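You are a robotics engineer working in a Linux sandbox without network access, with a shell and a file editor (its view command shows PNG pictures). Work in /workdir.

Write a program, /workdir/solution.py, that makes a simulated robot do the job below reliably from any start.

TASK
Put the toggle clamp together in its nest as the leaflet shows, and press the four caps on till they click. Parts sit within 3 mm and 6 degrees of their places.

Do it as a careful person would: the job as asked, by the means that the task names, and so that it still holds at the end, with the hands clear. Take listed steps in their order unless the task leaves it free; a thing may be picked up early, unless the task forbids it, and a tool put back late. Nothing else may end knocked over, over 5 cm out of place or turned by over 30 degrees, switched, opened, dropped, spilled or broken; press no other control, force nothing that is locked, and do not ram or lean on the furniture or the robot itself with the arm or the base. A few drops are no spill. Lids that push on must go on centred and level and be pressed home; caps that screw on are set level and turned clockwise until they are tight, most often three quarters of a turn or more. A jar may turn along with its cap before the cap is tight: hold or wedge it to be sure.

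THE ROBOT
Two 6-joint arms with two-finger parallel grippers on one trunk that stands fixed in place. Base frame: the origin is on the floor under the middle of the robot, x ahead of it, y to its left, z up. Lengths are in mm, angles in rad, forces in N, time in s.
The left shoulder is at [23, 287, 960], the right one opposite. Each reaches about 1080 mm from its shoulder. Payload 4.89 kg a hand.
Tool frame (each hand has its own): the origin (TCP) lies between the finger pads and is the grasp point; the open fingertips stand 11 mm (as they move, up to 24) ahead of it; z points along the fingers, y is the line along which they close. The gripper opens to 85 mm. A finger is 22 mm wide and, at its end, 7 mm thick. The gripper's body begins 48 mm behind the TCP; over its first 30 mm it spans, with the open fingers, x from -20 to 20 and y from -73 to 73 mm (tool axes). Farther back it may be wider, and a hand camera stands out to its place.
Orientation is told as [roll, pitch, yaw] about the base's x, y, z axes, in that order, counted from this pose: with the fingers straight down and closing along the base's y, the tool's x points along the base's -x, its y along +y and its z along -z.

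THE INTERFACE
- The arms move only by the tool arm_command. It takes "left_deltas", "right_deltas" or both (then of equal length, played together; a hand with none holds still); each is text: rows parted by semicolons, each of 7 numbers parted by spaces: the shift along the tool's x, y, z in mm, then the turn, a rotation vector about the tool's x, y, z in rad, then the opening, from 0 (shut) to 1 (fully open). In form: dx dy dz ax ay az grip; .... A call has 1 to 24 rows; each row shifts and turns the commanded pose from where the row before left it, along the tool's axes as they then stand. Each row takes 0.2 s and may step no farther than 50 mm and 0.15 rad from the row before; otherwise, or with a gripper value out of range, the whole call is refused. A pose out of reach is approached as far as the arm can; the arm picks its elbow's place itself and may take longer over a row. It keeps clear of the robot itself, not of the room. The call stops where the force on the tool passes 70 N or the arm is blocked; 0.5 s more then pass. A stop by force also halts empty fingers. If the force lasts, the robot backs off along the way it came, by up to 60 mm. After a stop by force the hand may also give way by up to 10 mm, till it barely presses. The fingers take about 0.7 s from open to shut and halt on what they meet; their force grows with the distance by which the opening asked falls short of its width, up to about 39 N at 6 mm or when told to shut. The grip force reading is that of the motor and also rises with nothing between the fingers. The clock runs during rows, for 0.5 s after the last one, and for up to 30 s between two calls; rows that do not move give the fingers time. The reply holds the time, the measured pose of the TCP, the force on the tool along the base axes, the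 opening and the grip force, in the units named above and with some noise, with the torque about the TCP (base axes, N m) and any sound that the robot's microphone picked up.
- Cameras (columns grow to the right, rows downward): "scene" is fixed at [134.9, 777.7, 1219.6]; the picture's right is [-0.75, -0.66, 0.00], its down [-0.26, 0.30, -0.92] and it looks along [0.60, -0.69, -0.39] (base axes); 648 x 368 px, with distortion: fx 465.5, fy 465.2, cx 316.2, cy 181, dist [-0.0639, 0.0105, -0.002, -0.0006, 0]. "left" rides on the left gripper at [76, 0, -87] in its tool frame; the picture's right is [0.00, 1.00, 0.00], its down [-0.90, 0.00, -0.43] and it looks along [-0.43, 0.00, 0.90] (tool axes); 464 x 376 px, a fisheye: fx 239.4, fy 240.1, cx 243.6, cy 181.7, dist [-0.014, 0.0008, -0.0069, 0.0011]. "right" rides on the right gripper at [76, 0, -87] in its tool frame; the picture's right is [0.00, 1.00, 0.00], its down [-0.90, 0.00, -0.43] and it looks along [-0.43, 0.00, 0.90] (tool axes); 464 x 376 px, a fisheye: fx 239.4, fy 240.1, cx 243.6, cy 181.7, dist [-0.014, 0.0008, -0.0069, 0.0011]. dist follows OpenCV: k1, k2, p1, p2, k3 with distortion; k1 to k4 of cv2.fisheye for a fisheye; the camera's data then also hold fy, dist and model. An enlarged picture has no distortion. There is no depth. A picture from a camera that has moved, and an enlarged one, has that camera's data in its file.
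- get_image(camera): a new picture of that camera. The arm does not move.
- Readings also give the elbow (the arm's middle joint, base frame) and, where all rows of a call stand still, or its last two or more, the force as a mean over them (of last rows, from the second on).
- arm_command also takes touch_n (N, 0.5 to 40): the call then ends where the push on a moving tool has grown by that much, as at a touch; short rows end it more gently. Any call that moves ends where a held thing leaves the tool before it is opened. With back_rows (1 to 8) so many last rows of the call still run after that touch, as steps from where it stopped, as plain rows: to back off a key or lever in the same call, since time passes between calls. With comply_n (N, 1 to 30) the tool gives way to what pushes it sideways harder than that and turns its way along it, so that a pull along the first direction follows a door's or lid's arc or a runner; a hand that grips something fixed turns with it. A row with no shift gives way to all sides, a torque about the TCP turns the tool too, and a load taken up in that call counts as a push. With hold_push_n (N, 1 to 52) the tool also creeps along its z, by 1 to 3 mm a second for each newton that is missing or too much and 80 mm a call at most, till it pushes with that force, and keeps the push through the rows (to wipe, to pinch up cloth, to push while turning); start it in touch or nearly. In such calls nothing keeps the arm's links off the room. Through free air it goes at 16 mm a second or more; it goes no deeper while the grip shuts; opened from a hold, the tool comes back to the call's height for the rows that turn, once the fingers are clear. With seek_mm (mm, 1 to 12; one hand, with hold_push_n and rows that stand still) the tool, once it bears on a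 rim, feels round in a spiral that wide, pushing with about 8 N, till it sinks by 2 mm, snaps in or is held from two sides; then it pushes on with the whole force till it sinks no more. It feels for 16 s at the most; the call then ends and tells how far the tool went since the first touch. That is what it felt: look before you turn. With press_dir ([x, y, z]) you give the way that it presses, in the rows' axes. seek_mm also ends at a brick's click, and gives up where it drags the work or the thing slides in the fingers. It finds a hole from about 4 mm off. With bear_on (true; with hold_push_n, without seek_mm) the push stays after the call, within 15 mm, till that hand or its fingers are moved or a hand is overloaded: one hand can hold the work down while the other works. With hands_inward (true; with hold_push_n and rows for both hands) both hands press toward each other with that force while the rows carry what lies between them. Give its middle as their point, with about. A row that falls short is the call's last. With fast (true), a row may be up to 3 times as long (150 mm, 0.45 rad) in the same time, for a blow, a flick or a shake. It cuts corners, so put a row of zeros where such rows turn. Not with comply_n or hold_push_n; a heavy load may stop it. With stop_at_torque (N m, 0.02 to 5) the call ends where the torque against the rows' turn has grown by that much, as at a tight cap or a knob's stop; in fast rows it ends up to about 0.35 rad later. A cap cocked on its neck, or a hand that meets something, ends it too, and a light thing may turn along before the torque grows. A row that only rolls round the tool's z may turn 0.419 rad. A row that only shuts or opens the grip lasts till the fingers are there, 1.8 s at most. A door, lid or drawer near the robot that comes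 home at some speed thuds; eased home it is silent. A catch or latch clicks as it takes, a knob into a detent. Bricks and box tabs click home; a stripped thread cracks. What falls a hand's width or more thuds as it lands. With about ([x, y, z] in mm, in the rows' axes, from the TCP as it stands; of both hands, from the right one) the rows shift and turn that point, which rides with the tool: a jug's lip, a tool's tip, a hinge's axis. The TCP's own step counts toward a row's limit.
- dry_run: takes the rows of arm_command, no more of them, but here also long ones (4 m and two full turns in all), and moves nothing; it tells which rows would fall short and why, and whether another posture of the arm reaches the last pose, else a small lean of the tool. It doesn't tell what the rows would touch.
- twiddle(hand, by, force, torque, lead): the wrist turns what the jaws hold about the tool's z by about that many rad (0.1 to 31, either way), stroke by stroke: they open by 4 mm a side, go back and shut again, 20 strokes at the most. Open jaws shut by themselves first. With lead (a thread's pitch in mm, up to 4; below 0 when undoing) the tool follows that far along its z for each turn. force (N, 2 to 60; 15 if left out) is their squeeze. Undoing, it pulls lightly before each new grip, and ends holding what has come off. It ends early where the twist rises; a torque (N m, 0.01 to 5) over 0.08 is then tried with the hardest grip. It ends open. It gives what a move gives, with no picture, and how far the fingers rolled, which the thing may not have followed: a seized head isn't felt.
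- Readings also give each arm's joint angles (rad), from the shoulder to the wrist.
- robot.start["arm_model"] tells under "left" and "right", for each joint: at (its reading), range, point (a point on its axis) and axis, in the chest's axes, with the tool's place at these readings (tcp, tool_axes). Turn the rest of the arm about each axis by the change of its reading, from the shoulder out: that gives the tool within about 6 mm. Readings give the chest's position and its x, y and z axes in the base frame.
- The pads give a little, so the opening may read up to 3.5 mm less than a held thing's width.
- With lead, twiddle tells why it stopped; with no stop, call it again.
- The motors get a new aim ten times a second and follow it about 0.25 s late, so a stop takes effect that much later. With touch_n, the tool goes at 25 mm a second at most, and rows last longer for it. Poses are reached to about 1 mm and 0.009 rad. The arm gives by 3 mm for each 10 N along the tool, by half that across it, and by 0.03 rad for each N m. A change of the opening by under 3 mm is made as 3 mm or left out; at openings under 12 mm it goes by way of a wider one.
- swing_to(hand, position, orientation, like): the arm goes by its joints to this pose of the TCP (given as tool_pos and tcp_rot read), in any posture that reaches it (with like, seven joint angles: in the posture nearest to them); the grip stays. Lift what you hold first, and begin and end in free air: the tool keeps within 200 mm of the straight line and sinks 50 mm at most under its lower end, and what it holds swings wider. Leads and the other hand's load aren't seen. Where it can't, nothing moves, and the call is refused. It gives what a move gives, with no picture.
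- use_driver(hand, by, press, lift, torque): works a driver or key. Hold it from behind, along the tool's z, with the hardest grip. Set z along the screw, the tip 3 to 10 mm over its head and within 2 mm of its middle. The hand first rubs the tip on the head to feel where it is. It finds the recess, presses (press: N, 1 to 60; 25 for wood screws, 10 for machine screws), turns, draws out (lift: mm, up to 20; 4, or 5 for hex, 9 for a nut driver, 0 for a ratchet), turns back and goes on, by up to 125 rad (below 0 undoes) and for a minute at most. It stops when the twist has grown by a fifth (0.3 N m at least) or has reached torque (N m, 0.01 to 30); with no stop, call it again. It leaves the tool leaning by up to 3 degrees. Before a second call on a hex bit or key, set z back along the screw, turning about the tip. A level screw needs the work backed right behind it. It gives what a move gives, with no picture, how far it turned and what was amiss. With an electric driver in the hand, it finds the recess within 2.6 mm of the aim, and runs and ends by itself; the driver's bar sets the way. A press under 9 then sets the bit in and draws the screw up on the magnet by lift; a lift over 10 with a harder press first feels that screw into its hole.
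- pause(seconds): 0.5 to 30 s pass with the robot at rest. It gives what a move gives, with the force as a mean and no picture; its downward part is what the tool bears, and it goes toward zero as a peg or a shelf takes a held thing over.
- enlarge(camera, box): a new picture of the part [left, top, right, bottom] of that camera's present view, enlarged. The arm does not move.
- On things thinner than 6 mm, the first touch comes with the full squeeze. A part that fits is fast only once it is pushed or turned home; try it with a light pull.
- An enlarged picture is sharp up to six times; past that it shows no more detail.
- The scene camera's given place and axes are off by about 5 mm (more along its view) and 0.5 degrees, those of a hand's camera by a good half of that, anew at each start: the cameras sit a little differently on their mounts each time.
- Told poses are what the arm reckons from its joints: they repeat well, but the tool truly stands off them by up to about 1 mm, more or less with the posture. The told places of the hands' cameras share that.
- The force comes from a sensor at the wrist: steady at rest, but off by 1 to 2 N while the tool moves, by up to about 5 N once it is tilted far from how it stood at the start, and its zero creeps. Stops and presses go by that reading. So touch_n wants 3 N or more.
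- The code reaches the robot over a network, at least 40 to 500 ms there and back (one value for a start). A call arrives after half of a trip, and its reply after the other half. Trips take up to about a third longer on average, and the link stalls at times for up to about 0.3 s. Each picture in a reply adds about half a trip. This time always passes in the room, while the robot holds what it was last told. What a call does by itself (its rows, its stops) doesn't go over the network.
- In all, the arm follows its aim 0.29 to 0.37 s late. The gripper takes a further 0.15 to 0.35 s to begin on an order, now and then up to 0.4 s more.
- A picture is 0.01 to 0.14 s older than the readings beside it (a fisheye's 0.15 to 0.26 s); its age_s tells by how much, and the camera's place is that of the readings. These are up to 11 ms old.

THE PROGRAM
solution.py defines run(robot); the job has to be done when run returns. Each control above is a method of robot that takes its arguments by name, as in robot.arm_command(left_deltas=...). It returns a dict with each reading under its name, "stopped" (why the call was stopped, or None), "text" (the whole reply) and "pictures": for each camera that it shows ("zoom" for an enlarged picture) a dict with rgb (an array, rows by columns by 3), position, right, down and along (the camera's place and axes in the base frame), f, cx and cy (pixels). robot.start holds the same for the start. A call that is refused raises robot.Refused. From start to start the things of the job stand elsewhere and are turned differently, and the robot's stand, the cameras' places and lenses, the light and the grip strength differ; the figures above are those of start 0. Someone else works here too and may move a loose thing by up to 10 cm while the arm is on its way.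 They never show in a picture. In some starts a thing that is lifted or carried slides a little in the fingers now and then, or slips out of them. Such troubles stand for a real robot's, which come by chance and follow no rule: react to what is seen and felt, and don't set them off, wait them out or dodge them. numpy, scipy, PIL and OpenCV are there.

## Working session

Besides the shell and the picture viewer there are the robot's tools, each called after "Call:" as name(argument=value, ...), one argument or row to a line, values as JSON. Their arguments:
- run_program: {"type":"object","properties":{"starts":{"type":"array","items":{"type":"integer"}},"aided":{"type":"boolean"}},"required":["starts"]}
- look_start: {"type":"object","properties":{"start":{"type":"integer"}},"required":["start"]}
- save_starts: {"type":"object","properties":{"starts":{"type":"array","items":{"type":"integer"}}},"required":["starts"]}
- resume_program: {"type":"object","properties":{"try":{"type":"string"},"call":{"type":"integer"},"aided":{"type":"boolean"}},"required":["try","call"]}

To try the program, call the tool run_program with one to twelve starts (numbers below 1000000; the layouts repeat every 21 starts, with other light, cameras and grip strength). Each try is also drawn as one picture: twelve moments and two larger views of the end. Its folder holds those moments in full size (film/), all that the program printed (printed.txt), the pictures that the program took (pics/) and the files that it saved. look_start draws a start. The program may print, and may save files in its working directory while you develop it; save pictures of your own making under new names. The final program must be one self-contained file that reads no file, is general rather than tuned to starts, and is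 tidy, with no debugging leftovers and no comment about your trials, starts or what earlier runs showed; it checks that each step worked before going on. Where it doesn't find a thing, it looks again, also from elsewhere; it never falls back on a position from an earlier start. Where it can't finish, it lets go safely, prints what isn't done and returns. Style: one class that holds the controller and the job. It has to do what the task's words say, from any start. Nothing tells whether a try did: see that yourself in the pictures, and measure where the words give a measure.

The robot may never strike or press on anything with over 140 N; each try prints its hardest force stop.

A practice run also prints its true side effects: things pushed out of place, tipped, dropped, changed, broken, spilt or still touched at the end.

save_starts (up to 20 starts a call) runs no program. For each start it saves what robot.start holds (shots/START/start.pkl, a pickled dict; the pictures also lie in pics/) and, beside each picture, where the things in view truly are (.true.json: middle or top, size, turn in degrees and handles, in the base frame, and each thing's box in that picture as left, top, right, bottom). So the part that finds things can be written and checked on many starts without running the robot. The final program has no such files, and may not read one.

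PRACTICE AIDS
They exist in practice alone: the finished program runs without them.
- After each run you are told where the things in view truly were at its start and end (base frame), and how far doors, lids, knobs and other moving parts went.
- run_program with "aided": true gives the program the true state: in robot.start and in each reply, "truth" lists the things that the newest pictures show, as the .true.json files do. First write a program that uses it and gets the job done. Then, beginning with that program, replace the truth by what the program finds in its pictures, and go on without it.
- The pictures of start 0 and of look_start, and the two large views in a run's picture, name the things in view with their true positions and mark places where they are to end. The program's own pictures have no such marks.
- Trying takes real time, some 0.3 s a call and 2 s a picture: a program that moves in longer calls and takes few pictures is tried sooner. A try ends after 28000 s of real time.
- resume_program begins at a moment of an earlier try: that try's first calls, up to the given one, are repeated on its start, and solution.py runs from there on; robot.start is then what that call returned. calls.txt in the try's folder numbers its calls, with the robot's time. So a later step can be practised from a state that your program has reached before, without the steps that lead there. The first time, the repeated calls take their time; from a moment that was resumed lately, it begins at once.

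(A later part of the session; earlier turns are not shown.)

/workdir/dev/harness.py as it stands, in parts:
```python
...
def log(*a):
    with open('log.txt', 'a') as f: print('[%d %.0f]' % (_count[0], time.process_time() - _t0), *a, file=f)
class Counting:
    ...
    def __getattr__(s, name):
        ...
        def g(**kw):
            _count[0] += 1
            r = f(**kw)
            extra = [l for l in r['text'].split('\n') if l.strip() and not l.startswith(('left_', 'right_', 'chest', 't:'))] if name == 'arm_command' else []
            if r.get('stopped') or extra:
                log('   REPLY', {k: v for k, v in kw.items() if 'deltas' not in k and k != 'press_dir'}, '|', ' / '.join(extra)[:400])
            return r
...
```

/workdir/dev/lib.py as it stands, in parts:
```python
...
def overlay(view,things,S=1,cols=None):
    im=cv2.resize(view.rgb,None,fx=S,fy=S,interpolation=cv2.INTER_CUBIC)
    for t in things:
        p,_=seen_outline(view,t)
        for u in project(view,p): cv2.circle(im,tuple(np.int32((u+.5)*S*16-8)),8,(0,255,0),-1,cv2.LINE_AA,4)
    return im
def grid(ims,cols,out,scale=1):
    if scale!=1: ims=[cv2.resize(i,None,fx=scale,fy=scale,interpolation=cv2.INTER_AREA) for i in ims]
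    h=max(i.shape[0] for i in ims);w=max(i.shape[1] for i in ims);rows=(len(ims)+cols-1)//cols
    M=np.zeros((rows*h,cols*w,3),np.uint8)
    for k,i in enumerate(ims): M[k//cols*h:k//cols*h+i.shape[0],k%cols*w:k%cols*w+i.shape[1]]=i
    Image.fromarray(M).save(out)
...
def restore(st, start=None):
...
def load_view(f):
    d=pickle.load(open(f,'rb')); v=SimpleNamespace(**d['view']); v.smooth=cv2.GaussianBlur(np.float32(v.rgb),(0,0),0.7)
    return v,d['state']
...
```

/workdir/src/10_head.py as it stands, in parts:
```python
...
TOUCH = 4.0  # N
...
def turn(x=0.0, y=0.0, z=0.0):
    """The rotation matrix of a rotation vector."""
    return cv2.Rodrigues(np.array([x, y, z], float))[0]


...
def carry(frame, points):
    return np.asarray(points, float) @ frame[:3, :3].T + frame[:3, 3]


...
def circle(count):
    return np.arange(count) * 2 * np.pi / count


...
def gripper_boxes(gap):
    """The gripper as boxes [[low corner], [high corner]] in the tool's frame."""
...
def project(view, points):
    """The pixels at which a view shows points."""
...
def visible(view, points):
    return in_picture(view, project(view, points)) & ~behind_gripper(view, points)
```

Call:
run_program(
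  starts=[1,5,18],
)

```text
start 1: the program ran to its end; ended at 835 s after 408 calls; force stops 0; side effects: none; picture: runs/009_start1/film.png
truly, at the start (base frame, mm): pivot pin middle [606.0, -95.0, 758.0], turned -101.0 degrees; pivot pin middle [627.0, -168.0, 758.0], turned 123.0 degrees; pivot pin middle [826.0, -80.0, 766.0], turned -98.0 degrees; pivot pin middle [843.0, -212.0, 766.0], turned 140.0 degrees; lower base cheek middle [909.0, 394.0, 757.0], turned 140.0 degrees; toggle link middle [881.0, -316.0, 760.0], turned -95.0 degrees; bronze bush middle [601.0, -52.0, 746.0], turned 27.0 degrees; upper base cheek middle [864.0, 254.0, 773.0], turned -97.0 degrees; toggle link middle [877.0, -368.0, 760.0], turned -95.0 degrees; bronze bush middle [826.0, -8.0, 754.0], turned -129.0 degrees; clamp arm middle [680.0, 119.0, 746.0], turned 94.0 degrees; clamp handle middle [689.0, -289.0, 749.0], turned -90.0 degrees; clamp spindle middle [705.0, 321.0, 748.0], turned -25.0 degrees; push cap middle [964.0, -32.0, 746.0], turned -5.0 degrees; push cap middle [699.0, -30.0, 746.0], turned -177.0 degrees; push cap middle [1003.0, -245.0, 746.0], turned -151.0 degrees
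truly, at the end (base frame, mm): pivot pin middle [822.0, 22.0, 780.0], turned -81.0 degrees; pivot pin middle [854.0, -30.0, 779.0], turned 122.0 degrees; pivot pin middle [788.0, 20.0, 779.0], turned -98.0 degrees; pivot pin middle [856.0, 20.0, 779.0], turned 159.0 degrees; lower base cheek middle [819.0, -5.0, 762.0], turned -90.0 degrees; toggle link middle [836.0, 0.0, 758.0], turned 75.0 degrees; bronze bush middle [853.0, -30.0, 778.0], turned 12.0 degrees; upper base cheek middle [864.0, 254.0, 773.0], turned -97.0 degrees; toggle link middle [839.0, 21.0, 770.0], turned -92.0 degrees; clamp arm middle [854.0, -46.0, 778.0], turned -90.0 degrees; clamp handle middle [805.0, 82.0, 783.0], turned -89.0 degrees; clamp spindle middle [705.0, 321.0, 748.0], turned -25.0 degrees; push cap middle [964.0, -32.0, 746.0], turned -5.0 degrees; push cap middle [699.0, -30.0, 746.0], turned -177.0 degrees; push cap middle [1003.0, -245.0, 746.0], turned -151.0 degrees; push cap middle [809.0, -440.0, 746.0], turned -150.0 degrees
.py", line 1519, in _logged_bring
    return _bring(self, wanted, name, seat)
  File "solution.py", line 1434, in bring
    self.look_for(name)
    ~~~~~~~~~~~~~^^^^^^
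  File "solution.py", line 1189, in look_for
    raise RuntimeError(f"no {name} is to be seen")
RuntimeError: no link is to be seen

start 5: the program ran to its end; ended at 935 s after 504 calls; force stops 0; side effects: none; picture: runs/009_start5/film.png
truly, at the start (base frame, mm): pivot pin middle [508.0, -718.0, 758.0], turned -140.0 degrees; pivot pin middle [458.0, -582.0, 758.0], turned -117.0 degrees; pivot pin middle [237.0, -868.0, 758.0], turned -135.0 degrees; pivot pin middle [455.0, -427.0, 758.0], turned 20.0 degrees; lower base cheek middle [631.0, -371.0, 742.0], turned -176.0 degrees; toggle link middle [407.0, -830.0, 760.0], turned -128.0 degrees; bronze bush middle [562.0, -431.0, 746.0], turned -88.0 degrees; upper base cheek middle [854.0, -407.0, 773.0], turned -137.0 degrees; toggle link middle [375.0, -871.0, 760.0], turned -128.0 degrees; bronze bush middle [597.0, -535.0, 754.0], turned 10.0 degrees; clamp arm middle [904.0, -151.0, 746.0], turned 160.0 degrees; clamp handle middle [315.0, -588.0, 749.0], turned -151.0 degrees; clamp spindle middle [840.0, -256.0, 748.0], turned -39.0 degrees; push cap middle [510.0, -436.0, 746.0], turned -87.0 degrees; push cap middle [475.0, -491.0, 746.0], turned -165.0 degrees; push cap middle [491.0, -667.0, 746.0], turned -86.0 degrees
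truly, at the end (base frame, mm): pivot pin middle [655.0, -556.0, 779.0], turned -125.0 degrees; pivot pin middle [607.0, -507.0, 779.0], turned -100.0 degrees; pivot pin middle [631.0, -530.0, 779.0], turned 10.0 degrees; lower base cheek middle [611.0, -547.0, 762.0], turned -135.0 degrees; toggle link middle [643.0, -543.0, 770.0], turned -137.0 degrees; bronze bush middle [608.0, -507.0, 778.0], turned -103.0 degrees; upper base cheek middle [612.0, -547.0, 794.0], turned -135.0 degrees; toggle link middle [643.0, -543.0, 786.0], turned -137.0 degrees; bronze bush middle [619.0, -590.0, 778.0], turned -33.0 degrees; clamp arm middle [607.0, -602.0, 778.0], turned -135.0 degrees; clamp handle middle [663.0, -476.0, 778.0], turned -135.0 degrees; clamp spindle middle [542.0, -627.0, 778.0], turned -135.0 degrees; push cap middle [607.0, -507.0, 795.0], turned -114.0 degrees; push cap middle [631.0, -530.0, 795.0], turned -166.0 degrees; push cap middle [619.0, -589.0, 795.0], turned -68.0 degrees; push cap middle [655.0, -556.0, 795.0], turned 132.0 degrees

start 18: the program ran to its end; ended at 421 s after 203 calls; force stops 0; side effects: none; picture: runs/009_start18/film.png
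truly, at the start (base frame, mm): pivot pin middle [614.0, -405.0, 758.0], turned -151.0 degrees; pivot pin middle [881.0, -179.0, 758.0], turned 137.0 degrees; pivot pin middle [838.0, 76.0, 766.0], turned 110.0 degrees; pivot pin middle [948.0, -105.0, 758.0], turned 96.0 degrees; lower base cheek middle [816.0, 492.0, 758.0], turned -161.0 degrees; toggle link middle [913.0, -367.0, 760.0], turned -98.0 degrees; bronze bush middle [686.0, -158.0, 746.0], turned -67.0 degrees; upper base cheek middle [867.0, 315.0, 773.0], turned -83.0 degrees; toggle link middle [905.0, -418.0, 760.0], turned -98.0 degrees; bronze bush middle [713.0, -219.0, 746.0], turned -86.0 degrees; clamp arm middle [656.0, 115.0, 746.0], turned -155.0 degrees; clamp handle middle [662.0, -331.0, 749.0], turned -165.0 degrees; clamp spindle middle [642.0, 335.0, 748.0], turned 8.0 degrees; push cap middle [644.0, -151.0, 746.0], turned 1.0 degrees; push cap middle [696.0, 20.0, 746.0], turned -175.0 degrees; push cap middle [917.0, -296.0, 754.0], turned -103.0 degrees
truly, at the end (base frame, mm): pivot pin middle [854.0, -31.0, 779.0], turned -123.0 degrees; pivot pin middle [856.0, 20.0, 779.0], turned 152.0 degrees; pivot pin middle [788.0, 20.0, 779.0], turned 108.0 degrees; pivot pin middle [821.0, 21.0, 779.0], turned 96.0 degrees; lower base cheek middle [819.0, -6.0, 763.0], turned -90.0 degrees; toggle link middle [913.0, -381.0, 760.0], turned -96.0 degrees; bronze bush middle [686.0, -158.0, 746.0], turned -67.0 degrees; upper base cheek middle [867.0, 315.0, 773.0], turned -83.0 degrees; toggle link middle [906.0, -418.0, 760.0], turned -98.0 degrees; bronze bush middle [713.0, -219.0, 746.0], turned -86.0 degrees; clamp arm middle [656.0, 115.0, 746.0], turned -155.0 degrees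; clamp handle middle [662.0, -331.0, 749.0], turned -165.0 degrees; clamp spindle middle [642.0, 335.0, 748.0], turned 8.0 degrees; push cap middle [644.0, -151.0, 746.0], turned 1.0 degrees; push cap middle [696.0, 20.0, 746.0], turned -175.0 degrees; push cap middle [917.0, -296.0, 754.0], turned -103.0 degrees
me, seat)
    ~~~~~~~~~~^^^^^^^^^^^^^^^^^^^^^^^^^^^^^^^^^^^^^^^^
  File "solution.py", line 1519, in _logged_bring
    return _bring(self, wanted, name, seat)
  File "solution.py", line 1453, in bring
    raise RuntimeError(f"the {name} could not be moved")
RuntimeError: the link could not be moved
```

```bash
cd /workdir; cut -c1-230 runs/009_start5/log.txt | sed 's/  */ /g; s/\[ /[/g' | head -150
```

```text
[1 15] REPLY {} | left joints allow a turn about the tool's z of: [2.967, -2.967]
[2 15] REPLY {} | right joints allow a turn about the tool's z of: [2.793, -3.142]
[4 15] REPLY {} | right joints allow a turn about the tool's z of: [2.793, -3.316]
[6 15] REPLY {} | right joints allow a turn about the tool's z of: [1.396, -4.538]
[8 15] REPLY {} | right joints allow a turn about the tool's z of: [1.92, -4.014]
[10 15] REPLY {} | right joints allow a turn about the tool's z of: [4.014, -1.92]
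[12 15] REPLY {} | right joints allow a turn about the tool's z of: [3.665, -2.269]
[14 19] REPLY {} | right joints allow a turn about the tool's z of: [4.363, -1.745]
[16 19] REPLY {} | right joints allow a turn about the tool's z of: [5.236, -0.698]
[18 19] REPLY {} | right joints allow a turn about the tool's z of: [5.585, -0.524]
[20 19] REPLY {} | right joints allow a turn about the tool's z of: [5.236, -0.698]
[22 19] REPLY {} | right joints allow a turn about the tool's z of: [5.061, -0.873]
[24 19] REPLY {} | right joints allow a turn about the tool's z of: [5.411, -0.698]
[26 19] REPLY {} | right joints allow a turn about the tool's z of: [5.236, -0.698]
[28 19] REPLY {} | right joints allow a turn about the tool's z of: [5.236, -0.698]
[30 19] REPLY {} | right joints allow a turn about the tool's z of: [5.411, -0.524]
[32 19] REPLY {} | right joints allow a turn about the tool's z of: [5.236, -0.698]
[33 61] stock [('board', 358, 31, 1), ('rest', -305, 105, 4), ('lower cheek', -114, -80, -6), ('handle', 263, -149, 1), ('arm', -462, -42, -2), ('spindle', -342, -12, 0), ('link', 369, 88, 12), ('upper cheek', -245, 103, 24), ('li
[34 70] REPLY {} | right joints allow a turn about the tool's z of: [5.236, -0.698]
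[35 79] MOVE bush right cost 1.2 fall 0 from [26.27 12.26 5.89] tilts [0, 0]
[36 79] REPLY {} | right joints allow a turn about the tool's z of: [4.014, -1.92]
[37 79] REPLY {'touch_n': 4.0} | right joints allow a turn about the tool's z of: [4.014, -1.92]
[38 79] pinpoint bush [0.05 -0.21 0.32] [0. -0. -0.] agree 0.95 0.38 at [26.37 12.45 11.57]
[39 79] REPLY {} | right joints allow a turn about the tool's z of: [4.014, -2.094]
[40 79] REPLY {} | right joints allow a turn about the tool's z of: [4.014, -1.92]
[41 79] REPLY {} | right joints allow a turn about the tool's z of: [4.014, -1.92]
[42 79] REPLY {} | right joints allow a turn about the tool's z of: [4.014, -1.92]
[43 79] REPLY {'touch_n': 4.0} | right joints allow a turn about the tool's z of: [4.014, -2.094]
[44 79] REPLY {} | right joints allow a turn about the tool's z of: [4.014, -1.92]
[45 79] REPLY {} | right joints allow a turn about the tool's z of: [4.014, -1.92]
[45 79] closed 13.6 [0.1, -0.2, 0.3] off [0.2 0.14 0.04]
[46 79] REPLY {} | right joints allow a turn about the tool's z of: [4.014, -1.92]
[46 79] lifted 13.6 [-0.3, -0.1, 0.0]
[47 79] REPLY {} | right joints allow a turn about the tool's z of: [3.142, -2.793]
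[48 79] REPLY {'touch_n': 4.0} | right joints allow a turn about the tool's z of: [3.142, -2.793]
[49 79] in hand [-0.56 0.39 -0.09] [0.21 1.11 -0.02] agree 0.99 0.89 nest [0. 0. 0.]
[50 79] REPLY {} | right joints allow a turn about the tool's z of: [3.142, -2.793]
[51 79] REPLY {} | right joints allow a turn about the tool's z of: [3.142, -2.793]
[52 79] REPLY {} | right joints allow a turn about the tool's z of: [3.142, -2.793]
[53 79] REPLY {} | right joints allow a turn about the tool's z of: [3.142, -2.793]
[53 79] hover [0.8 -0.08 1.27] [0.0, -0.3, 0.4]
[54 79] REPLY {'touch_n': 6} | right joints allow a turn about the tool's z of: [3.142, -2.793]
[54 79] down None [-0.76 0.49 -0.33] [-0.1, -0.5, 1.4]
[55 79] REPLY {} | right joints allow a turn about the tool's z of: [3.142, -2.793]
[56 79] REPLY {} | right joints allow a turn about the tool's z of: [3.142, -2.793]
[56 79] STEP pin [0. 0. 14.]
[57 79] REPLY {} | right joints allow a turn about the tool's z of: [3.316, -2.793]
[58 80] MOVE pin right final cost 0.5 fall 0 from [158.35 -52.9 10.72] tilts [0, 0]
[59 80] REPLY {} | right joints allow a turn about the tool's z of: [2.967, -3.142]
[60 80] REPLY {'touch_n': 4.0} | right joints allow a turn about the tool's z of: [2.967, -3.142]
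[61 80] pinpoint pin [0.02 -0. 0.85] [0.01 -0. 0. ] agree 0.90 0.56 at [158.35 -52.89 -6.94]
[62 80] REPLY {} | right joints allow a turn about the tool's z of: [2.967, -3.142]
[63 80] REPLY {} | right joints allow a turn about the tool's z of: [2.967, -3.142]
[64 80] REPLY {'touch_n': 4.0} | right joints allow a turn about the tool's z of: [2.967, -3.142]
[65 80] REPLY {} | right joints allow a turn about the tool's z of: [2.967, -3.142]
[66 80] REPLY {} | right joints allow a turn about the tool's z of: [2.967, -3.142]
[67 80] REPLY {} | right joints allow a turn about the tool's z of: [2.967, -3.142]
[68 80] REPLY {} | right joints allow a turn about the tool's z of: [2.967, -3.142]
[69 80] REPLY {} | right joints allow a turn about the tool's z of: [2.967, -3.142]
[69 80] closed 7.9 [0.0, -0.3, 0.2] off [-0.49 0.44 0.62]
[70 80] REPLY {} | right joints allow a turn about the tool's z of: [2.967, -3.142]
[70 80] lifted 7.9 [-0.2, -0.5, -0.5]
[71 80] REPLY {} | right joints allow a turn about the tool's z of: [2.793, -3.142]
[72 80] REPLY {'touch_n': 4.0} | right joints allow a turn about the tool's z of: [2.793, -3.142]
[73 80] in hand [0.05 0.24 0.79] [0.55 -1.77 0.01] agree 1.00 0.46 nest [0.29 0.14 -0.55]
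[74 80] REPLY {} | right joints allow a turn about the tool's z of: [2.793, -3.142]
[75 80] REPLY {} | right joints allow a turn about the tool's z of: [2.793, -3.142]
[76 80] REPLY {} | right joints allow a turn about the tool's z of: [2.793, -3.142]
[77 80] REPLY {} | right joints allow a turn about the tool's z of: [2.793, -3.142]
[77 80] hover [-0.72 -0.12 8.18] [-0.4, -0.3, 0.1]
[78 80] REPLY {'touch_n': 6} | right joints allow a turn about the tool's z of: [2.793, -3.142]
[78 80] down None [0.13 0.16 -0.42] [0.4, -0.5, -0.1]
[79 80] REPLY {} | right joints allow a turn about the tool's z of: [2.793, -3.142]
[80 80] REPLY {} | right joints allow a turn about the tool's z of: [2.793, -3.142]
[81 80] REPLY {} | right joints allow a turn about the tool's z of: [2.967, -3.142]
[82 80] seated pin [-0.04 -0.32 -0.49] [1.12 0.12 -0. ] agree 0.99 0.74
[82 80] STEP pin [-1. 33. 14.]
[83 81] REPLY {} | right joints allow a turn about the tool's z of: [2.967, -2.967]
[84 81] MOVE pin right final cost 0.5 fall 0 from [50.8 -163.75 10.53] tilts [0, 0]
[85 81] REPLY {} | right joints allow a turn about the tool's z of: [3.142, -2.967]
[86 81] REPLY {'touch_n': 4.0} | right joints allow a turn about the tool's z of: [3.142, -2.967]
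[87 82] pinpoint pin [0.04 -0.21 1. ] [0. -0.02 -0. ] agree 0.92 0.55 at [50.96 -163.62 -6.97]
[88 82] REPLY {} | right joints allow a turn about the tool's z of: [3.142, -2.967]
[89 82] REPLY {} | right joints allow a turn about the tool's z of: [3.142, -2.967]
[90 82] REPLY {'touch_n': 4.0} | right joints allow a turn about the tool's z of: [3.142, -2.967]
[91 82] REPLY {} | right joints allow a turn about the tool's z of: [3.142, -2.967]
[91 82] closed 7.9 [-0.6, -0.1, 0.7] off [0.14 -0. -0.12]
[92 82] REPLY {} | right joints allow a turn about the tool's z of: [3.142, -2.967]
[92 82] lifted 7.9 [0.0, -0.2, -0.1]
[93 82] REPLY {} | right joints allow a turn about the tool's z of: [2.967, -3.142]
[94 82] REPLY {'touch_n': 4.0} | right joints allow a turn about the tool's z of: [2.967, -3.142]
[95 82] in hand [-0.15 -0.08 0.63] [-0.11 -1.54 0. ] agree 1.00 0.33 nest [0.4 0.17 -0.14]
[96 82] REPLY {} | right joints allow a turn about the tool's z of: [2.967, -3.142]
[97 82] REPLY {} | right joints allow a turn about the tool's z of: [2.967, -3.142]
[98 82] REPLY {} | right joints allow a turn about the tool's z of: [2.967, -3.142]
[99 82] REPLY {} | right joints allow a turn about the tool's z of: [2.967, -3.142]
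[99 82] hover [0.79 0.2 7.8 ] [-0.1, 0.2, -0.2]
[100 82] REPLY {'touch_n': 6} | right joints allow a turn about the tool's z of: [2.967, -3.142]
[100 82] down None [0.01 0.27 -0.1 ] [1.5, -4.1, 1.9]
[101 82] REPLY {} | right joints allow a turn about the tool's z of: [2.967, -3.142]
[102 82] REPLY {} | right joints allow a turn about the tool's z of: [2.967, -3.142]
[103 82] REPLY {} | right joints allow a turn about the tool's z of: [2.967, -2.967]
[104 82] seated pin [0.06 -0.48 -0.57] [1.14 0.09 0. ] agree 0.99 0.58
[104 82] STEP pin [0. 68. 14.]
[105 82] REPLY {} | right joints allow a turn about the tool's z of: [2.967, -2.967]
[106 83] MOVE pin right final cost 0.5 fall 0 from [218.24 78.76 10.51] tilts [0, 0]
[107 83] REPLY {} | right joints allow a turn about the tool's z of: [2.967, -2.967]
[108 83] REPLY {'touch_n': 4.0} | right joints allow a turn about the tool's z of: [2.967, -2.967]
[109 83] pinpoint pin [0.06 -0.35 1.2 ] [0.03 -0.01 0. ] agree 0.92 0.58 at [218.58 78.82 -6.79]
[110 83] REPLY {} | right joints allow a turn about the tool's z of: [2.967, -2.967]
[111 83] REPLY {} | right joints allow a turn about the tool's z of: [2.967, -2.967]
[112 83] REPLY {} | right joints allow a turn about the tool's z of: [2.967, -2.967]
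[113 83] REPLY {} | right joints allow a turn about the tool's z of: [2.967, -2.967]
[114 83] REPLY {'touch_n': 4.0} | right joints allow a turn about the tool's z of: [2.967, -2.967]
[115 83] REPLY {} | right joints allow a turn about the tool's z of: [2.967, -2.967]
[116 83] REPLY {} | right joints allow a turn about the tool's z of: [2.967, -2.967]
[116 83] closed 7.9 [0.0, -0.1, 0.5] off [-0.27 0. 0.16]
[117 83] REPLY {} | right joints allow a turn about the tool's z of: [2.967, -2.967]
[117 83] lifted 7.9 [-0.6, -0.5, -0.2]
[118 83] REPLY {} | right joints allow a turn about the tool's z of: [2.967, -3.142]
[119 83] REPLY {'touch_n': 4.0} | right joints allow a turn about the tool's z of: [2.967, -3.142]
[120 83] in hand [-0.1 0.02 0.47] [0.12 -1.52 0. ] agree 0.99 0.30 nest [0.48 0.33 -0.22]
[121 83] REPLY {} | right joints allow a turn about the tool's z of: [2.967, -3.142]
[122 83] REPLY {} | right joints allow a turn about the tool's z of: [2.967, -3.142]
[123 83] REPLY {} | right joints allow a turn about the tool's z of: [2.967, -3.142]
[124 83] REPLY {} | right joints allow a turn about the tool's z of: [2.967, -3.142]
[124 83] hover [-0.11 0.56 8.34] [-0.3, -0.6, 0.1]
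[125 83] REPLY {'touch_n': 6} | right joints allow a turn about the tool's z of: [2.967, -3.142]
[125 83] down None [-0.18 0.63 -0.36] [0.0, -0.6, 2.6]
[126 83] REPLY {} | right joints allow a turn about the tool's z of: [2.967, -3.142]
[127 83] REPLY {} | right joints allow a turn about the tool's z of: [2.967, -3.142]
[128 83] REPLY {} | right joints allow a turn about the tool's z of: [2.618, -3.316]
[129 83] seated pin [-0.21 -0.03 -0.35] [1.11 0.11 -0. ] agree 0.99 0.56
[129 83] STEP pin [50. 66. 14.]
[130 84] REPLY {} | right joints allow a turn about the tool's z of: [4.014, -2.094]
[131 85] MOVE pin right final cost 0.7 fall 0 from [516.4 -6.21 10.52] tilts [7, 8]
[132 85] REPLY {} | right joints allow a turn about the tool's z of: [2.967, -3.142]
[133 85] REPLY {'touch_n': 4.0} | right joints allow a turn about the tool's z of: [2.967, -3.142]
[134 85] pinpoint pin [0.01 0.03 1.07] [-0.01 0. 0. ] agree 0.95 0.67 at [516.38 -6.18 -6.91]
[135 85] REPLY {} | right joints allow a turn about the tool's z of: [2.967, -3.142]
[136 85] REPLY {} | right joints allow a turn about the tool's z of: [2.967, -3.142]
[137 85] REPLY {} | right joints allow a turn about the tool's z of: [2.967, -3.142]
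[138 85] REPLY {} | right joints allow a turn about the tool's z of: [2.967, -3.142]
[139 85] REPLY {'touch_n': 4.0} | right joints allow a turn about the tool's z of: [2.967, -3.142]
[140 85] REPLY {} | right joints allow a turn about the tool's z of: [2.967, -3.142]
[141 85] REPLY {} | right joints allow a turn about the tool's z of: [2.967, -3.142]
[142 85] REPLY {} | right joints allow a turn about the tool's z of: [2.967, -3.142]
[143 85] REPLY {} | right joints allow a turn about the tool's z of: [2.967, -3.142]
[144 85] REPLY {} | right joints allow a turn about the tool's z of: [2.967, -3.142]
[144 85] closed 7.9 [-0.2, -0.2, 0.1] off [-0.13 -0.19 0.73]
```

View /workdir/runs/009_start5/film.png

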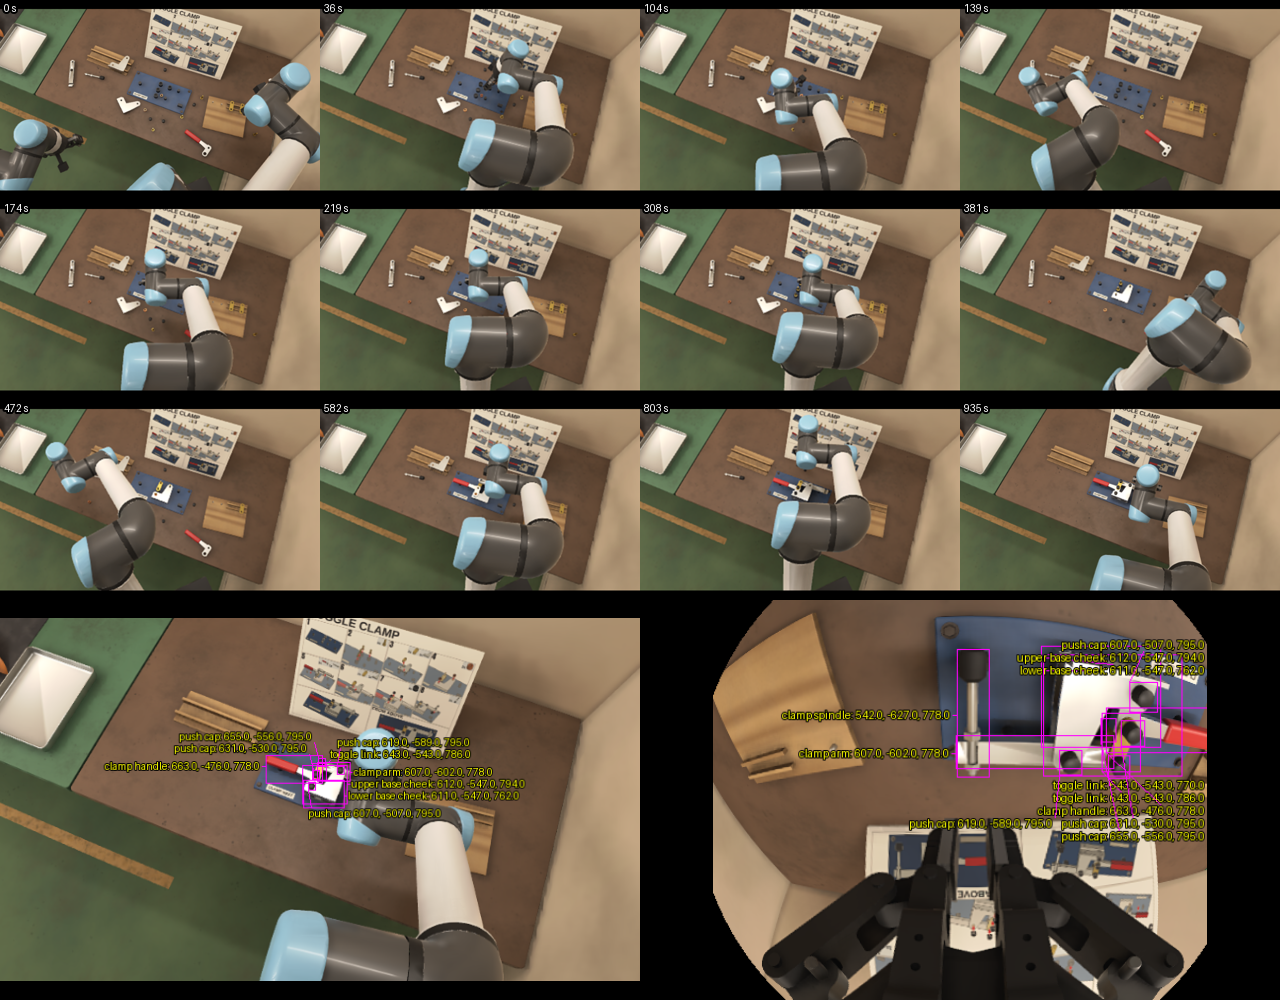

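```bash
cd /workdir; sed -i "s/'chest', 't:'))\]/'chest', 't:', 'left joints', 'right joints'))]/" dev/harness.py; cat > dev/lg <<'EOF'
#!/bin/bash
# compact log: dev/lg RUN [from to]
sed -E 's/(left|right) joints allow a turn[^]]*\]( \/ )?//; s/  */ /g; s/\[ /[/g; s/^\[([0-9]+) [0-9]+\]/\1/; s/the force on the tool changed by as much as was asked/TOUCH/g; s/ \]/]/g' /workdir/runs/$1/log.txt | grep -vE "REPLY \{[^}]*\} \| *$" | awk -v a=${2:-0} -v b=${3:-99999} '($1+0>=a && $1+0<=b) || $1 !~ /^[0-9]+$/' | cut -c1-${W:-260}
EOF
chmod +x dev/lg; dev/lg 009_start5 150 | grep -v STEP
```

```text
152 hover [0.44 -0.77 8.19] [-0.6, -0.4, 0.1]
153 down None [0.15 0.22 -0.81] [-0.6, -0.1, 1.9]
157 seated pin [-0.17 -0.37 -0.42] [1.16 0.17 -0.] agree 0.99 0.52
161 MOVE lower cheek right final cost 1.6 fall 0 from [-114.19 -79.97 -5.48] tilts [18, 15]
164 pinpoint lower cheek [-0.05 -0.03 -0.36] [-0.38 -0.71 -0.13] agree 0.82 0.76 at [-152.15 -85.68 4.39]
169 closed 34.1 [-0.1, -0.2, 0.0] off [0.07 -0.3 0.09]
170 lifted 34.1 [-0.3, -0.6, -1.9]
173 in hand [-0.97 0.02 0.91] [-0.88 0.11 -0.51] agree 0.99 0.87 nest [-0.19 0.14 -0.8]
177 hover [-0.11 0.24 32.79] [-0.4, -0.1, -1.2]
178 down None [0.24 0.45 -0.61] [-0.1, 0.2, -0.4]
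182 seated lower cheek [0.79 0.92 -1.11] [-0.63 0.56 -0.16] agree 0.87 0.76
184 MOVE link right final cost 1.3 fall 0 from [369.52 87.41 12.39] tilts [0, 0]
187 pinpoint link [0.01 -0.03 0.11] [0.52 0. 0.06] agree 1.00 0.89 at [367.51 104.82 10.54]
196 REPLY {} | stopped in row 1 (right hand): the held thing left the tool; the commanded pose is now the measured one
196 closed 0.0 [-0.5, -0.2, 1.2] off [-0.81 0.11 -1.5]
200 MOVE link right final cost 1.9 fall 0 from [378.72 89.15 10.67] tilts [5, 5]
203 pinpoint link [0.25 -0.18 1.57] [0.07 0.17 0.09] agree 0.99 0.88 at [376.53 106.69 10.19]
210 closed 18.7 [-0.6, -0.6, 0.5] off [0.08 0.12 -0.12]
211 lifted 18.7 [0.0, -0.6, -0.8]
214 in hand [0.12 0.13 0.68] [0. -0.5 -0.04] agree 0.97 0.78 nest [0.46 0.25 -0.85]
218 hover [-0.26 -0.28 33.14] [0.0, -0.6, -0.5]
219 REPLY {'touch_n': 6} | stopped in row 23 (right hand): TOUCH; the commanded pose now lies on the row's line, as far along as the tool got
219 down stopped in row 23 (right hand): TOUCH; the commanded pose now lies on the row's line, as far along as the tool got [-0.26 -0.14 0.14] [-0.6, -0.2, 0.7]
223 seated link [0.71 -0.62 -0.46] [-0.02 -0.32 0.31] agree 0.98 0.77
225 MOVE bush right final cost 1.1 fall 0 from [-22.54 -86.07 -2.27] tilts [0, 0]
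228 pinpoint bush [-0.19 -0.13 0.55] [0.02 0. 0.] agree 0.97 0.90 at [-22.52 -85.84 3.19]
235 closed 13.6 [-0.3, -0.3, 0.2] off [0.55 -0.66 0.45]
236 lifted 13.6 [0.0, -1.0, -0.2]
239 in hand [-0.19 0.18 0.08] [0.15 -1.3 -0.01] agree 0.97 0.94 nest [0.46 -0.18 -0.25]
243 hover [-0.07 -0.2 17.31] [0.0, -0.3, 0.0]
244 down None [-0.28 0.3 -0.59] [-0.4, -0.2, 1.2]
248 seated bush [-0.41 -0.21 0.1] [0.7 -0.01 -0.] agree 0.98 0.81
250 MOVE bush right final cost 1.1 fall 0 from [-299.5 -150.83 -2.03] tilts [0, 0]
253 pinpoint bush [-0.1 -0.24 0.93] [0.01 -0.01 -0.] agree 0.98 0.91 at [-299.46 -150.57 3.04]
260 closed 13.6 [-0.5, -0.4, 0.7] off [-0.1 0.56 -0.59]
261 lifted 13.6 [-0.6, -0.2, -0.3]
264 in hand [-0.74 0.25 -0.21] [0.45 1.18 -0.02] agree 0.97 0.81 nest [0.07 0.38 -0.53]
268 hover [-0.25 0.19 16.76] [-0.3, -1.0, 0.2]
269 down None [-0.18 0.82 -0.74] [0.1, -0.3, 0.6]
273 seated bush [-0.55 -0.49 -0.02] [1.05 -0.07 0.] agree 0.98 0.66
275 MOVE handle right final cost 1.2 fall 0 from [263.88 -148.84 0.35] tilts [25, 25]
278 pinpoint handle [0.02 0.03 0.13] [0.05 -0.48 -0.02] agree 1.00 0.76 at [318.27 -182.02 -5.29]
282 closed 22.0 [-0.3, -1.3, 0.6] off [0.05 -0. -0.2]
283 lifted 22.0 [0.1, -0.4, -1.7]
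286 in hand [-0.78 0.05 0.93] [0.09 0.81 0.18] agree 1.00 0.83 nest [0.25 0.56 -0.59]
290 hover [0.43 -0.21 29.] [-0.2, -0.9, -1.4]
291 REPLY {'touch_n': 6} | stopped in row 19 (right hand): TOUCH; the commanded pose now lies on the row's line, as far along as the tool got
291 down stopped in row 19 (right hand): TOUCH; the commanded pose now lies on the row's line, as far along as the tool got [-0.91 -0. 8.8] [-0.4, -0.7, -1.6]
292 REPLY {'hold_push_n': 10, 'seek_mm': 3} | the right tool went since the first touch: [-0.6, -0.4, -10.4] / stopped in row 4 (right hand): it sank and bears again, or is held from two sides; the commanded pose is now the measured one
292 sought [0.01 0.35 -2.3] [-0.5, -0.9, 0.4]
296 seated handle [0.22 0.37 -0.44] [-0.18 1.17 0.16] agree 0.97 0.77
298 MOVE arm right final cost 0.7 fall 0 from [-462. -41.52 -2.86] tilts [1, 0]
301 pinpoint arm [-0.11 0.14 1.] [-0.01 0.09 -0.] agree 1.00 0.84 at [-488.85 19.47 -7.75]
304 closed 22.4 [0.3, -0.4, 0.0] off [0.03 0.11 0.14]
305 lifted 22.4 [-0.1, -0.7, -3.0]
308 in hand [-0.59 0.34 0.11] [0.26 0.18 -0.05] agree 0.96 0.87 nest [0.48 0.24 0.09]
312 hover [0.22 -0.29 30.02] [-0.7, -0.7, -3.0]
313 REPLY {'touch_n': 6} | stopped in row 18 (right hand): TOUCH; the commanded pose now lies on the row's line, as far along as the tool got
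313 down stopped in row 18 (right hand): TOUCH; the commanded pose now lies on the row's line, as far along as the tool got [-0.14 -0.22 11.42] [-0.2, -0.6, -2.2]
314 REPLY {'hold_push_n': 10, 'seek_mm': 3} | the right tool went since the first touch: [0.7, -1.3, 0.0]
314 sought [0.5 0.84 0.22] [4.5, -0.8, 6.2]
318 seated arm [0.45 0.73 -0.07] [-0.24 -0.43 1.12] agree 0.99 0.76
320 MOVE link right final cost 1.5 fall 0 from [421.56 93.53 11.98] tilts [2, 0]
323 pinpoint link [-0.07 0.03 0.51] [0.5 -0.09 -0.07] agree 0.99 0.92 at [423.53 76.15 10.73]
326 closed 18.7 [-0.2, -0.6, 0.2] off [-0.14 0.1 0.29]
327 lifted 18.7 [0.0, -0.3, -0.6]
330 in hand [0.05 -0.5 0.46] [-0.48 -0.26 -0.52] agree 1.00 0.84 nest [-0. -0.36 -0.27]
334 hover [-0.31 0.5 17.18] [-0.1, -0.3, -0.2]
335 down None [-0.23 0.71 0.68] [-0.4, -0.5, 2.6]
339 seated link [0.09 0.61 -0.06] [-0.62 0.01 -0.03] agree 1.00 0.89
343 MOVE upper cheek right final cost 0.8 fall 0 from [-245.17 103.34 25.28] tilts [0, 0]
346 pinpoint upper cheek [0.01 0.76 0.54] [-0.62 -0.23 0.] agree 0.96 0.86 at [-271.2 74.72 16.5]
353 closed 4.0 [0.2, -0.8, -0.3] off [-0.58 0.04 -0.21]
354 lifted 4.0 [-0.2, -0.7, -2.0]
357 in hand [-0.16 0.06 1.34] [-0.18 -0.31 0.11] agree 0.96 0.92 nest [-0.19 0.76 -0.47]
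361 hover [-0.06 0.86 16.79] [0.1, -0.3, -1.5]
362 down None [-0.13 -0.34 -0.41] [2.6, -3.9, 0.2]
366 seated upper cheek [0.37 0.2 0.63] [0.88 0.37 -1.] agree 0.53 0.89
368 MOVE cap right final cost 1.1 fall 0 from [18.38 -119.08 -1.49] tilts [0, 0]
371 pinpoint cap [0.1 -0.31 0.84] [-0. -0.01 0.] agree 0.98 0.92 at [18.6 -118.84 -7.13]
379 closed 15.6 [-0.1, -0.4, 0.3] off [0.08 0.01 -0.5]
380 lifted 15.6 [-0.2, -0.5, 0.1]
383 in hand [-0.1 -0.21 1.16] [-0.2 -0.58 -0.] agree 0.97 0.95 nest [0.37 -0.03 0.]
387 hover [1.02 -0.36 13.] [0.3, -0.3, 0.0]
388 REPLY {'touch_n': 6} | stopped in row 12 (right hand): TOUCH; the commanded pose now lies on the row's line, as far along as the tool got
388 down stopped in row 12 (right hand): TOUCH; the commanded pose now lies on the row's line, as far along as the tool got [-0.19 -0.15 1.8] [-0.5, -1.3, 1.2]
389 REPLY {'hold_push_n': 32} | heard: snap
389 pressed [-0.47 1.12 -3.9] [-3.8, -3.4, 30.6]
394 seated cap [-0.14 0.04 0.12] [-0.07 0.09 -0.] agree 0.96 0.83
396 MOVE cap right final cost 1.1 fall 0 from [82.16 -105.08 -1.28] tilts [0, 0]
399 pinpoint cap [0.02 0.06 0.58] [0.01 -0.01 -0.] agree 0.97 0.85 at [82.09 -105.08 -7.18]
403 closed 16.1 [0.3, -0.3, 0.0] off [-0.09 -0.13 -0.25]
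404 lifted 16.1 [0.3, -0.6, -0.6]
407 in hand [-0.13 -0.12 0.73] [0.05 -0.28 0.] agree 0.92 0.94 nest [0. 0. 0.]
411 hover [0.64 -0.2 13.38] [0.0, -0.5, 0.1]
412 REPLY {'touch_n': 6} | stopped in row 12 (right hand): TOUCH; the commanded pose now lies on the row's line, as far along as the tool got
412 down stopped in row 12 (right hand): TOUCH; the commanded pose now lies on the row's line, as far along as the tool got [-0.64 0.65 1.58] [-0.3, -0.5, 1.5]
413 REPLY {'hold_push_n': 32} | heard: snap
413 pressed [-0.85 1.71 -3.72] [-5.1, -0.8, 30.4]
418 seated cap [-0.51 0.53 0.25] [-0.13 0.01 -0.] agree 0.97 0.72
420 MOVE cap right final cost 1.3 fall 0 from [-10.46 158.76 -1.43] tilts [0, 0]
423 pinpoint cap [-0.01 0.21 0.39] [0.01 -0. -0.] agree 0.98 0.90 at [-10.67 158.75 -7.53]
433 closed 15.6 [-0.8, -0.3, 0.1] off [-0.05 -0.63 -0.99]
434 lifted 15.6 [-0.1, 0.0, -0.2]
437 in hand [-0.58 -0.09 0.43] [-0.02 -0.41 0.01] agree 0.90 0.97 nest [0. 0.04 0.02]
441 hover [-0.73 0.51 12.43] [-0.4, -0.5, 0.1]
442 down None [0.47 0.44 1.63] [0.1, -0.3, 4.6]
443 REPLY {'hold_push_n': 32} | heard: snap
443 pressed [-0.09 2.42 -4.17] [-3.4, 0.6, 31.7]
448 seated cap [0.13 0.7 0.31] [0.11 0.11 0.] agree 0.98 0.83
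450 MOVE cap right final cost 1.1 fall 0 from [194.33 30.8 -1.46] tilts [0, 0]
453 pinpoint cap [0.04 -0.18 0.89] [-0.01 -0. 0.] agree 0.99 0.87 at [194.5 30.83 -7.06]
461 closed 16.1 [-0.2, -0.8, 0.1] off [-0.51 -0.01 -0.12]
462 lifted 16.1 [0.5, -0.6, -0.3]
465 in hand [-0.44 -0.09 0.67] [0.08 -0.34 0.01] agree 0.86 0.96 nest [0.38 0.46 0.85]
469 hover [0.21 0.23 13.16] [-0.1, -0.6, 0.2]
470 REPLY {'touch_n': 6} | stopped in row 12 (right hand): TOUCH; the commanded pose now lies on the row's line, as far along as the tool got
470 down stopped in row 12 (right hand): TOUCH; the commanded pose now lies on the row's line, as far along as the tool got [-0.29 0.3 1.96] [0.0, -0.5, 1.3]
471 REPLY {'hold_push_n': 32} | heard: snap
471 pressed [-0.64 1.64 -3.54] [-2.4, -0.9, 30.4]
476 seated cap [-0.43 0.76 0.17] [0.04 0.18 -0.] agree 0.96 0.90
478 MOVE spindle right final cost 0.7 fall 0 from [-341.67 -12.92 -0.12] tilts [5, 0]
481 pinpoint spindle [-0.1 -0.26 -0.03] [-0.21 0.17 -0.02] agree 0.70 0.57 at [-369.91 -15.81 -2.33]
491 closed 7.9 [-0.6, -0.4, -0.3] off [-0.17 0.07 0.01]
492 lifted 7.9 [0.1, -0.4, -1.0]
495 in hand [0.75 -0.33 -0.03] [-0.03 -2.55 -0.14] agree 0.93 0.80 nest [-0.23 -0.25 -0.2]
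499 hover [0.32 0.01 12.13] [-0.2, -0.5, -0.3]
500 down None [0.17 1.14 0.03] [-0.7, 0.2, 3.5]
504 seated spindle [0.02 0.61 0.12] [0.16 -0. -0.26] agree 0.84 0.83
```

```bash
cd /workdir; sed -n '72,79p' runs/009_start5/calls.txt | cut -c1-400; dev/lg 009_start1 | grep -vE "STEP|lifted|hover|seated|in hand" | sed -n '1,200p' | grep -nE "link|closed 0|REPLY|handle|arm" | cut -c1-200 | tail -32; echo; dev/lg 009_start18 150 | cut -c1-200 | head -20
```

```text
72 177.7 s arm_command
73 177.9 s enlarge
74 179.1 s arm_command
75 180.2 s arm_command
76 181.3 s arm_command
77 182.3 s arm_command
78 184.8 s arm_command
79 186.8 s arm_command
1:48 stock [('board', 313, 41, 1), ('rest', -293, 84, 4), ('arm', -99, -107, -1), ('upper cheek', -234, 77, 26), ('lower cheek', -373, 123, 8), ('spindle', -300, -82, 0), ('link', 337, 95, 12), ('link
26:199 MOVE link right final cost 1.6 fall 0 from [335.73 95.39 11.22] tilts [2, 0]
27:202 pinpoint link [0.18 -0.09 1.09] [0.94 0.64 0.2] agree 0.99 0.88 at [334.38 77.83 10.78]
29:209 REPLY {'touch_n': 4.0} | stopped in row 5 (right hand): the held thing left the tool; the commanded pose is now the measured one
30:211 MOVE link right final cost 1.9 fall 0 from [387.49 91.28 10.72] tilts [9, 10]
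31:214 pinpoint link [-0.1 0.08 1.9] [-0.57 -0.95 0.23] agree 1.00 0.84 at [389.11 108.62 10.35]
42:291 MOVE handle right final cost 0.9 fall 0 from [309.44 -96.73 0.16] tilts [5, 5]
43:294 pinpoint handle [0.02 -0.23 0.11] [-0.22 -0.21 -0.05] agree 0.88 0.65 at [371.05 -113.34 -5.11]
45:306 REPLY {'touch_n': 6} | stopped in row 20 (right hand): TOUCH; the commanded pose now lies on the row's line, as far along as the tool got
47:307 REPLY {'hold_push_n': 10, 'seek_mm': 3} | the right tool went since the first touch: [0.3, 1.3, -5.3] / stopped in row 4 (right hand): it sank and bears again, or is held from two sides; the co
49:313 MOVE arm right final cost 0.7 fall 0 from [-98.03 -108.41 -2.09] tilts [0, 0]
50:316 pinpoint arm [0.03 0.1 -0.14] [0.19 -0.36 0.2] agree 0.98 0.84 at [-31.6 -105.55 -8.16]
67:RuntimeError: no link is to be seen

153 MOVE lower cheek left final cost 1.7 fall 0 from [-471.65 27.34 6.31] tilts [22, 20]
156 pinpoint lower cheek [-0.23 -0.33 1.5] [2.9 1.56 0.46] agree 0.64 0.68 at [-509.15 41.44 10.21]
163 closed 34.1 [0.0, 0.7, -1.6] off [0. 0.08 0.29]
164 lifted 34.1 [0.4, 0.1, -4.6]
167 in hand [0.3 0.15 0.66] [0.69 -0.54 -0.57] agree 0.62 0.61 nest [-0.09 0.46 -0.14]
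171 hover [-0.3 -0.6 31.95] [-0.1, 0.1, -2.2]
172 down None [0.6 0.3 0.55] [-0.6, 0.8, -2.2]
176 seated lower cheek [0.93 0.66 -0.92] [-0.74 0.4 -0.23] agree 0.86 0.79
176 STEP link [-1. 33. 20.]
179 MOVE link right final cost 1.4 fall 0 from [386.68 124.48 11.84] tilts [5, 5]
182 pinpoint link [0.04 -0.08 0.82] [-0.23 0.18 -0.12] agree 0.99 0.90 at [389.03 141.9 10.51]
186 closed 0.0 [-1.6, 0.8, 3.7] off [0.03 -0.44 -1.67]
190 MOVE link right final cost 1.2 fall 0 from [384.36 125.59 12.74] tilts [5, 5]
193 pinpoint link [0.02 -0.01 -0.24] [-0.07 -0.1 0.05] agree 1.00 0.89 at [386.65 142.94 10.41]
197 closed 0.0 [-1.0, 1.6, 2.8] off [-0.06 0.39 -1.58]
203 Traceback (most recent call last):
 File "solution.py", line 1535, in run
 c.assemble()
 ~~~~~~~~~~^^
 File "solution.py", line 1474, in assemble
```

```bash
cd /workdir; export OMP_NUM_THREADS=1 OPENBLAS_NUM_THREADS=1; dev/lg 009_start1 199 225 | cut -c1-200;  dev/lg 009_start18 178 200 | grep REPLY; cat > dev/show.py <<'EOF'
exec(open('/workdir/dev/lib.py').read())
# show.py RUN:call ... : pictures with the known things and the gripper's pads drawn on
ims=[]; S=float(sys.argv[1]); cols=int(sys.argv[2])
for a in sys.argv[3:]:
    r,n=a.split(':'); v,st=load_view(f'/workdir/runs/{r}/v{int(n):04d}.pkl'); c=restore(st)
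    th=[t for t in c.things+([c.held] if c.held else []) if visible(v,carry(t.frame,t.form.sparse)).any()]
    im=overlay(v,th,S)
    for b in gripper_boxes(v.gap)[[0,4]]:
        for u in project(v,carry(v.tool,np.array([(x,y,b[1,2]) for x in np.linspace(-11,11,12) for y in b[:,1]]+[(11,y,z) for y in b[:,1] for z in np.linspace(*b[:,2],19)]))):
            cv2.circle(im,tuple(np.int32((u+.5)*S*16-8)),12,(255,0,0),-1,cv2.LINE_AA,4)
    ims.append(im)
grid(ims,cols,'/tmp/m.png')
EOF
python dev/show.py 1.2 3 009_start18:182 009_start5:214 009_start5:73
```

```text
199 MOVE link right final cost 1.6 fall 0 from [335.73 95.39 11.22] tilts [2, 0]
202 pinpoint link [0.18 -0.09 1.09] [0.94 0.64 0.2] agree 0.99 0.88 at [334.38 77.83 10.78]
206 closed 19.2 [-0.6, -0.1, 0.6] off [-0.21 -0.11 -0.36]
207 lifted 18.9 [-0.6, -0.1, -1.1]
209 REPLY {'touch_n': 4.0} | stopped in row 5 (right hand): the held thing left the tool; the commanded pose is now the measured one
211 MOVE link right final cost 1.9 fall 0 from [387.49 91.28 10.72] tilts [9, 10]
214 pinpoint link [-0.1 0.08 1.9] [-0.57 -0.95 0.23] agree 1.00 0.84 at [389.11 108.62 10.35]
221 closed 18.9 [-0.6, 0.5, -0.3] off [0.34 0.07 0.19]
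222 lifted 18.9 [-0.4, 0.2, -0.3]
225 in hand [-0.59 -0. 0.27] [0.22 -0.51 0.43] agree 0.99 0.79 nest [0.49 0.29 -0.68]
 File "solution.py", line 1535, in run
 c.assemble()
 ~~~~~~~~~~^^
 File "solution.py", line 1474, in assemble
 self.bring(lambda: self.nearest(name), name, seat)
 ~~~~~~~~~~^^^^^^^^^^^^^^^^^^^^^^^^^^^^^^^^^^^^^^^^
 File "solution.py", line 1519, in _logged_bring
 return _bring(self, wanted, name, seat)
 File "solution.py", line 1434, in bring
 self.look_for(name)
 ~~~~~~~~~~~~~^^^^^^
 File "solution.py", line 1189, in look_for
 raise RuntimeError(f"no {name} is to be seen")
RuntimeError: no link is to be seen
```

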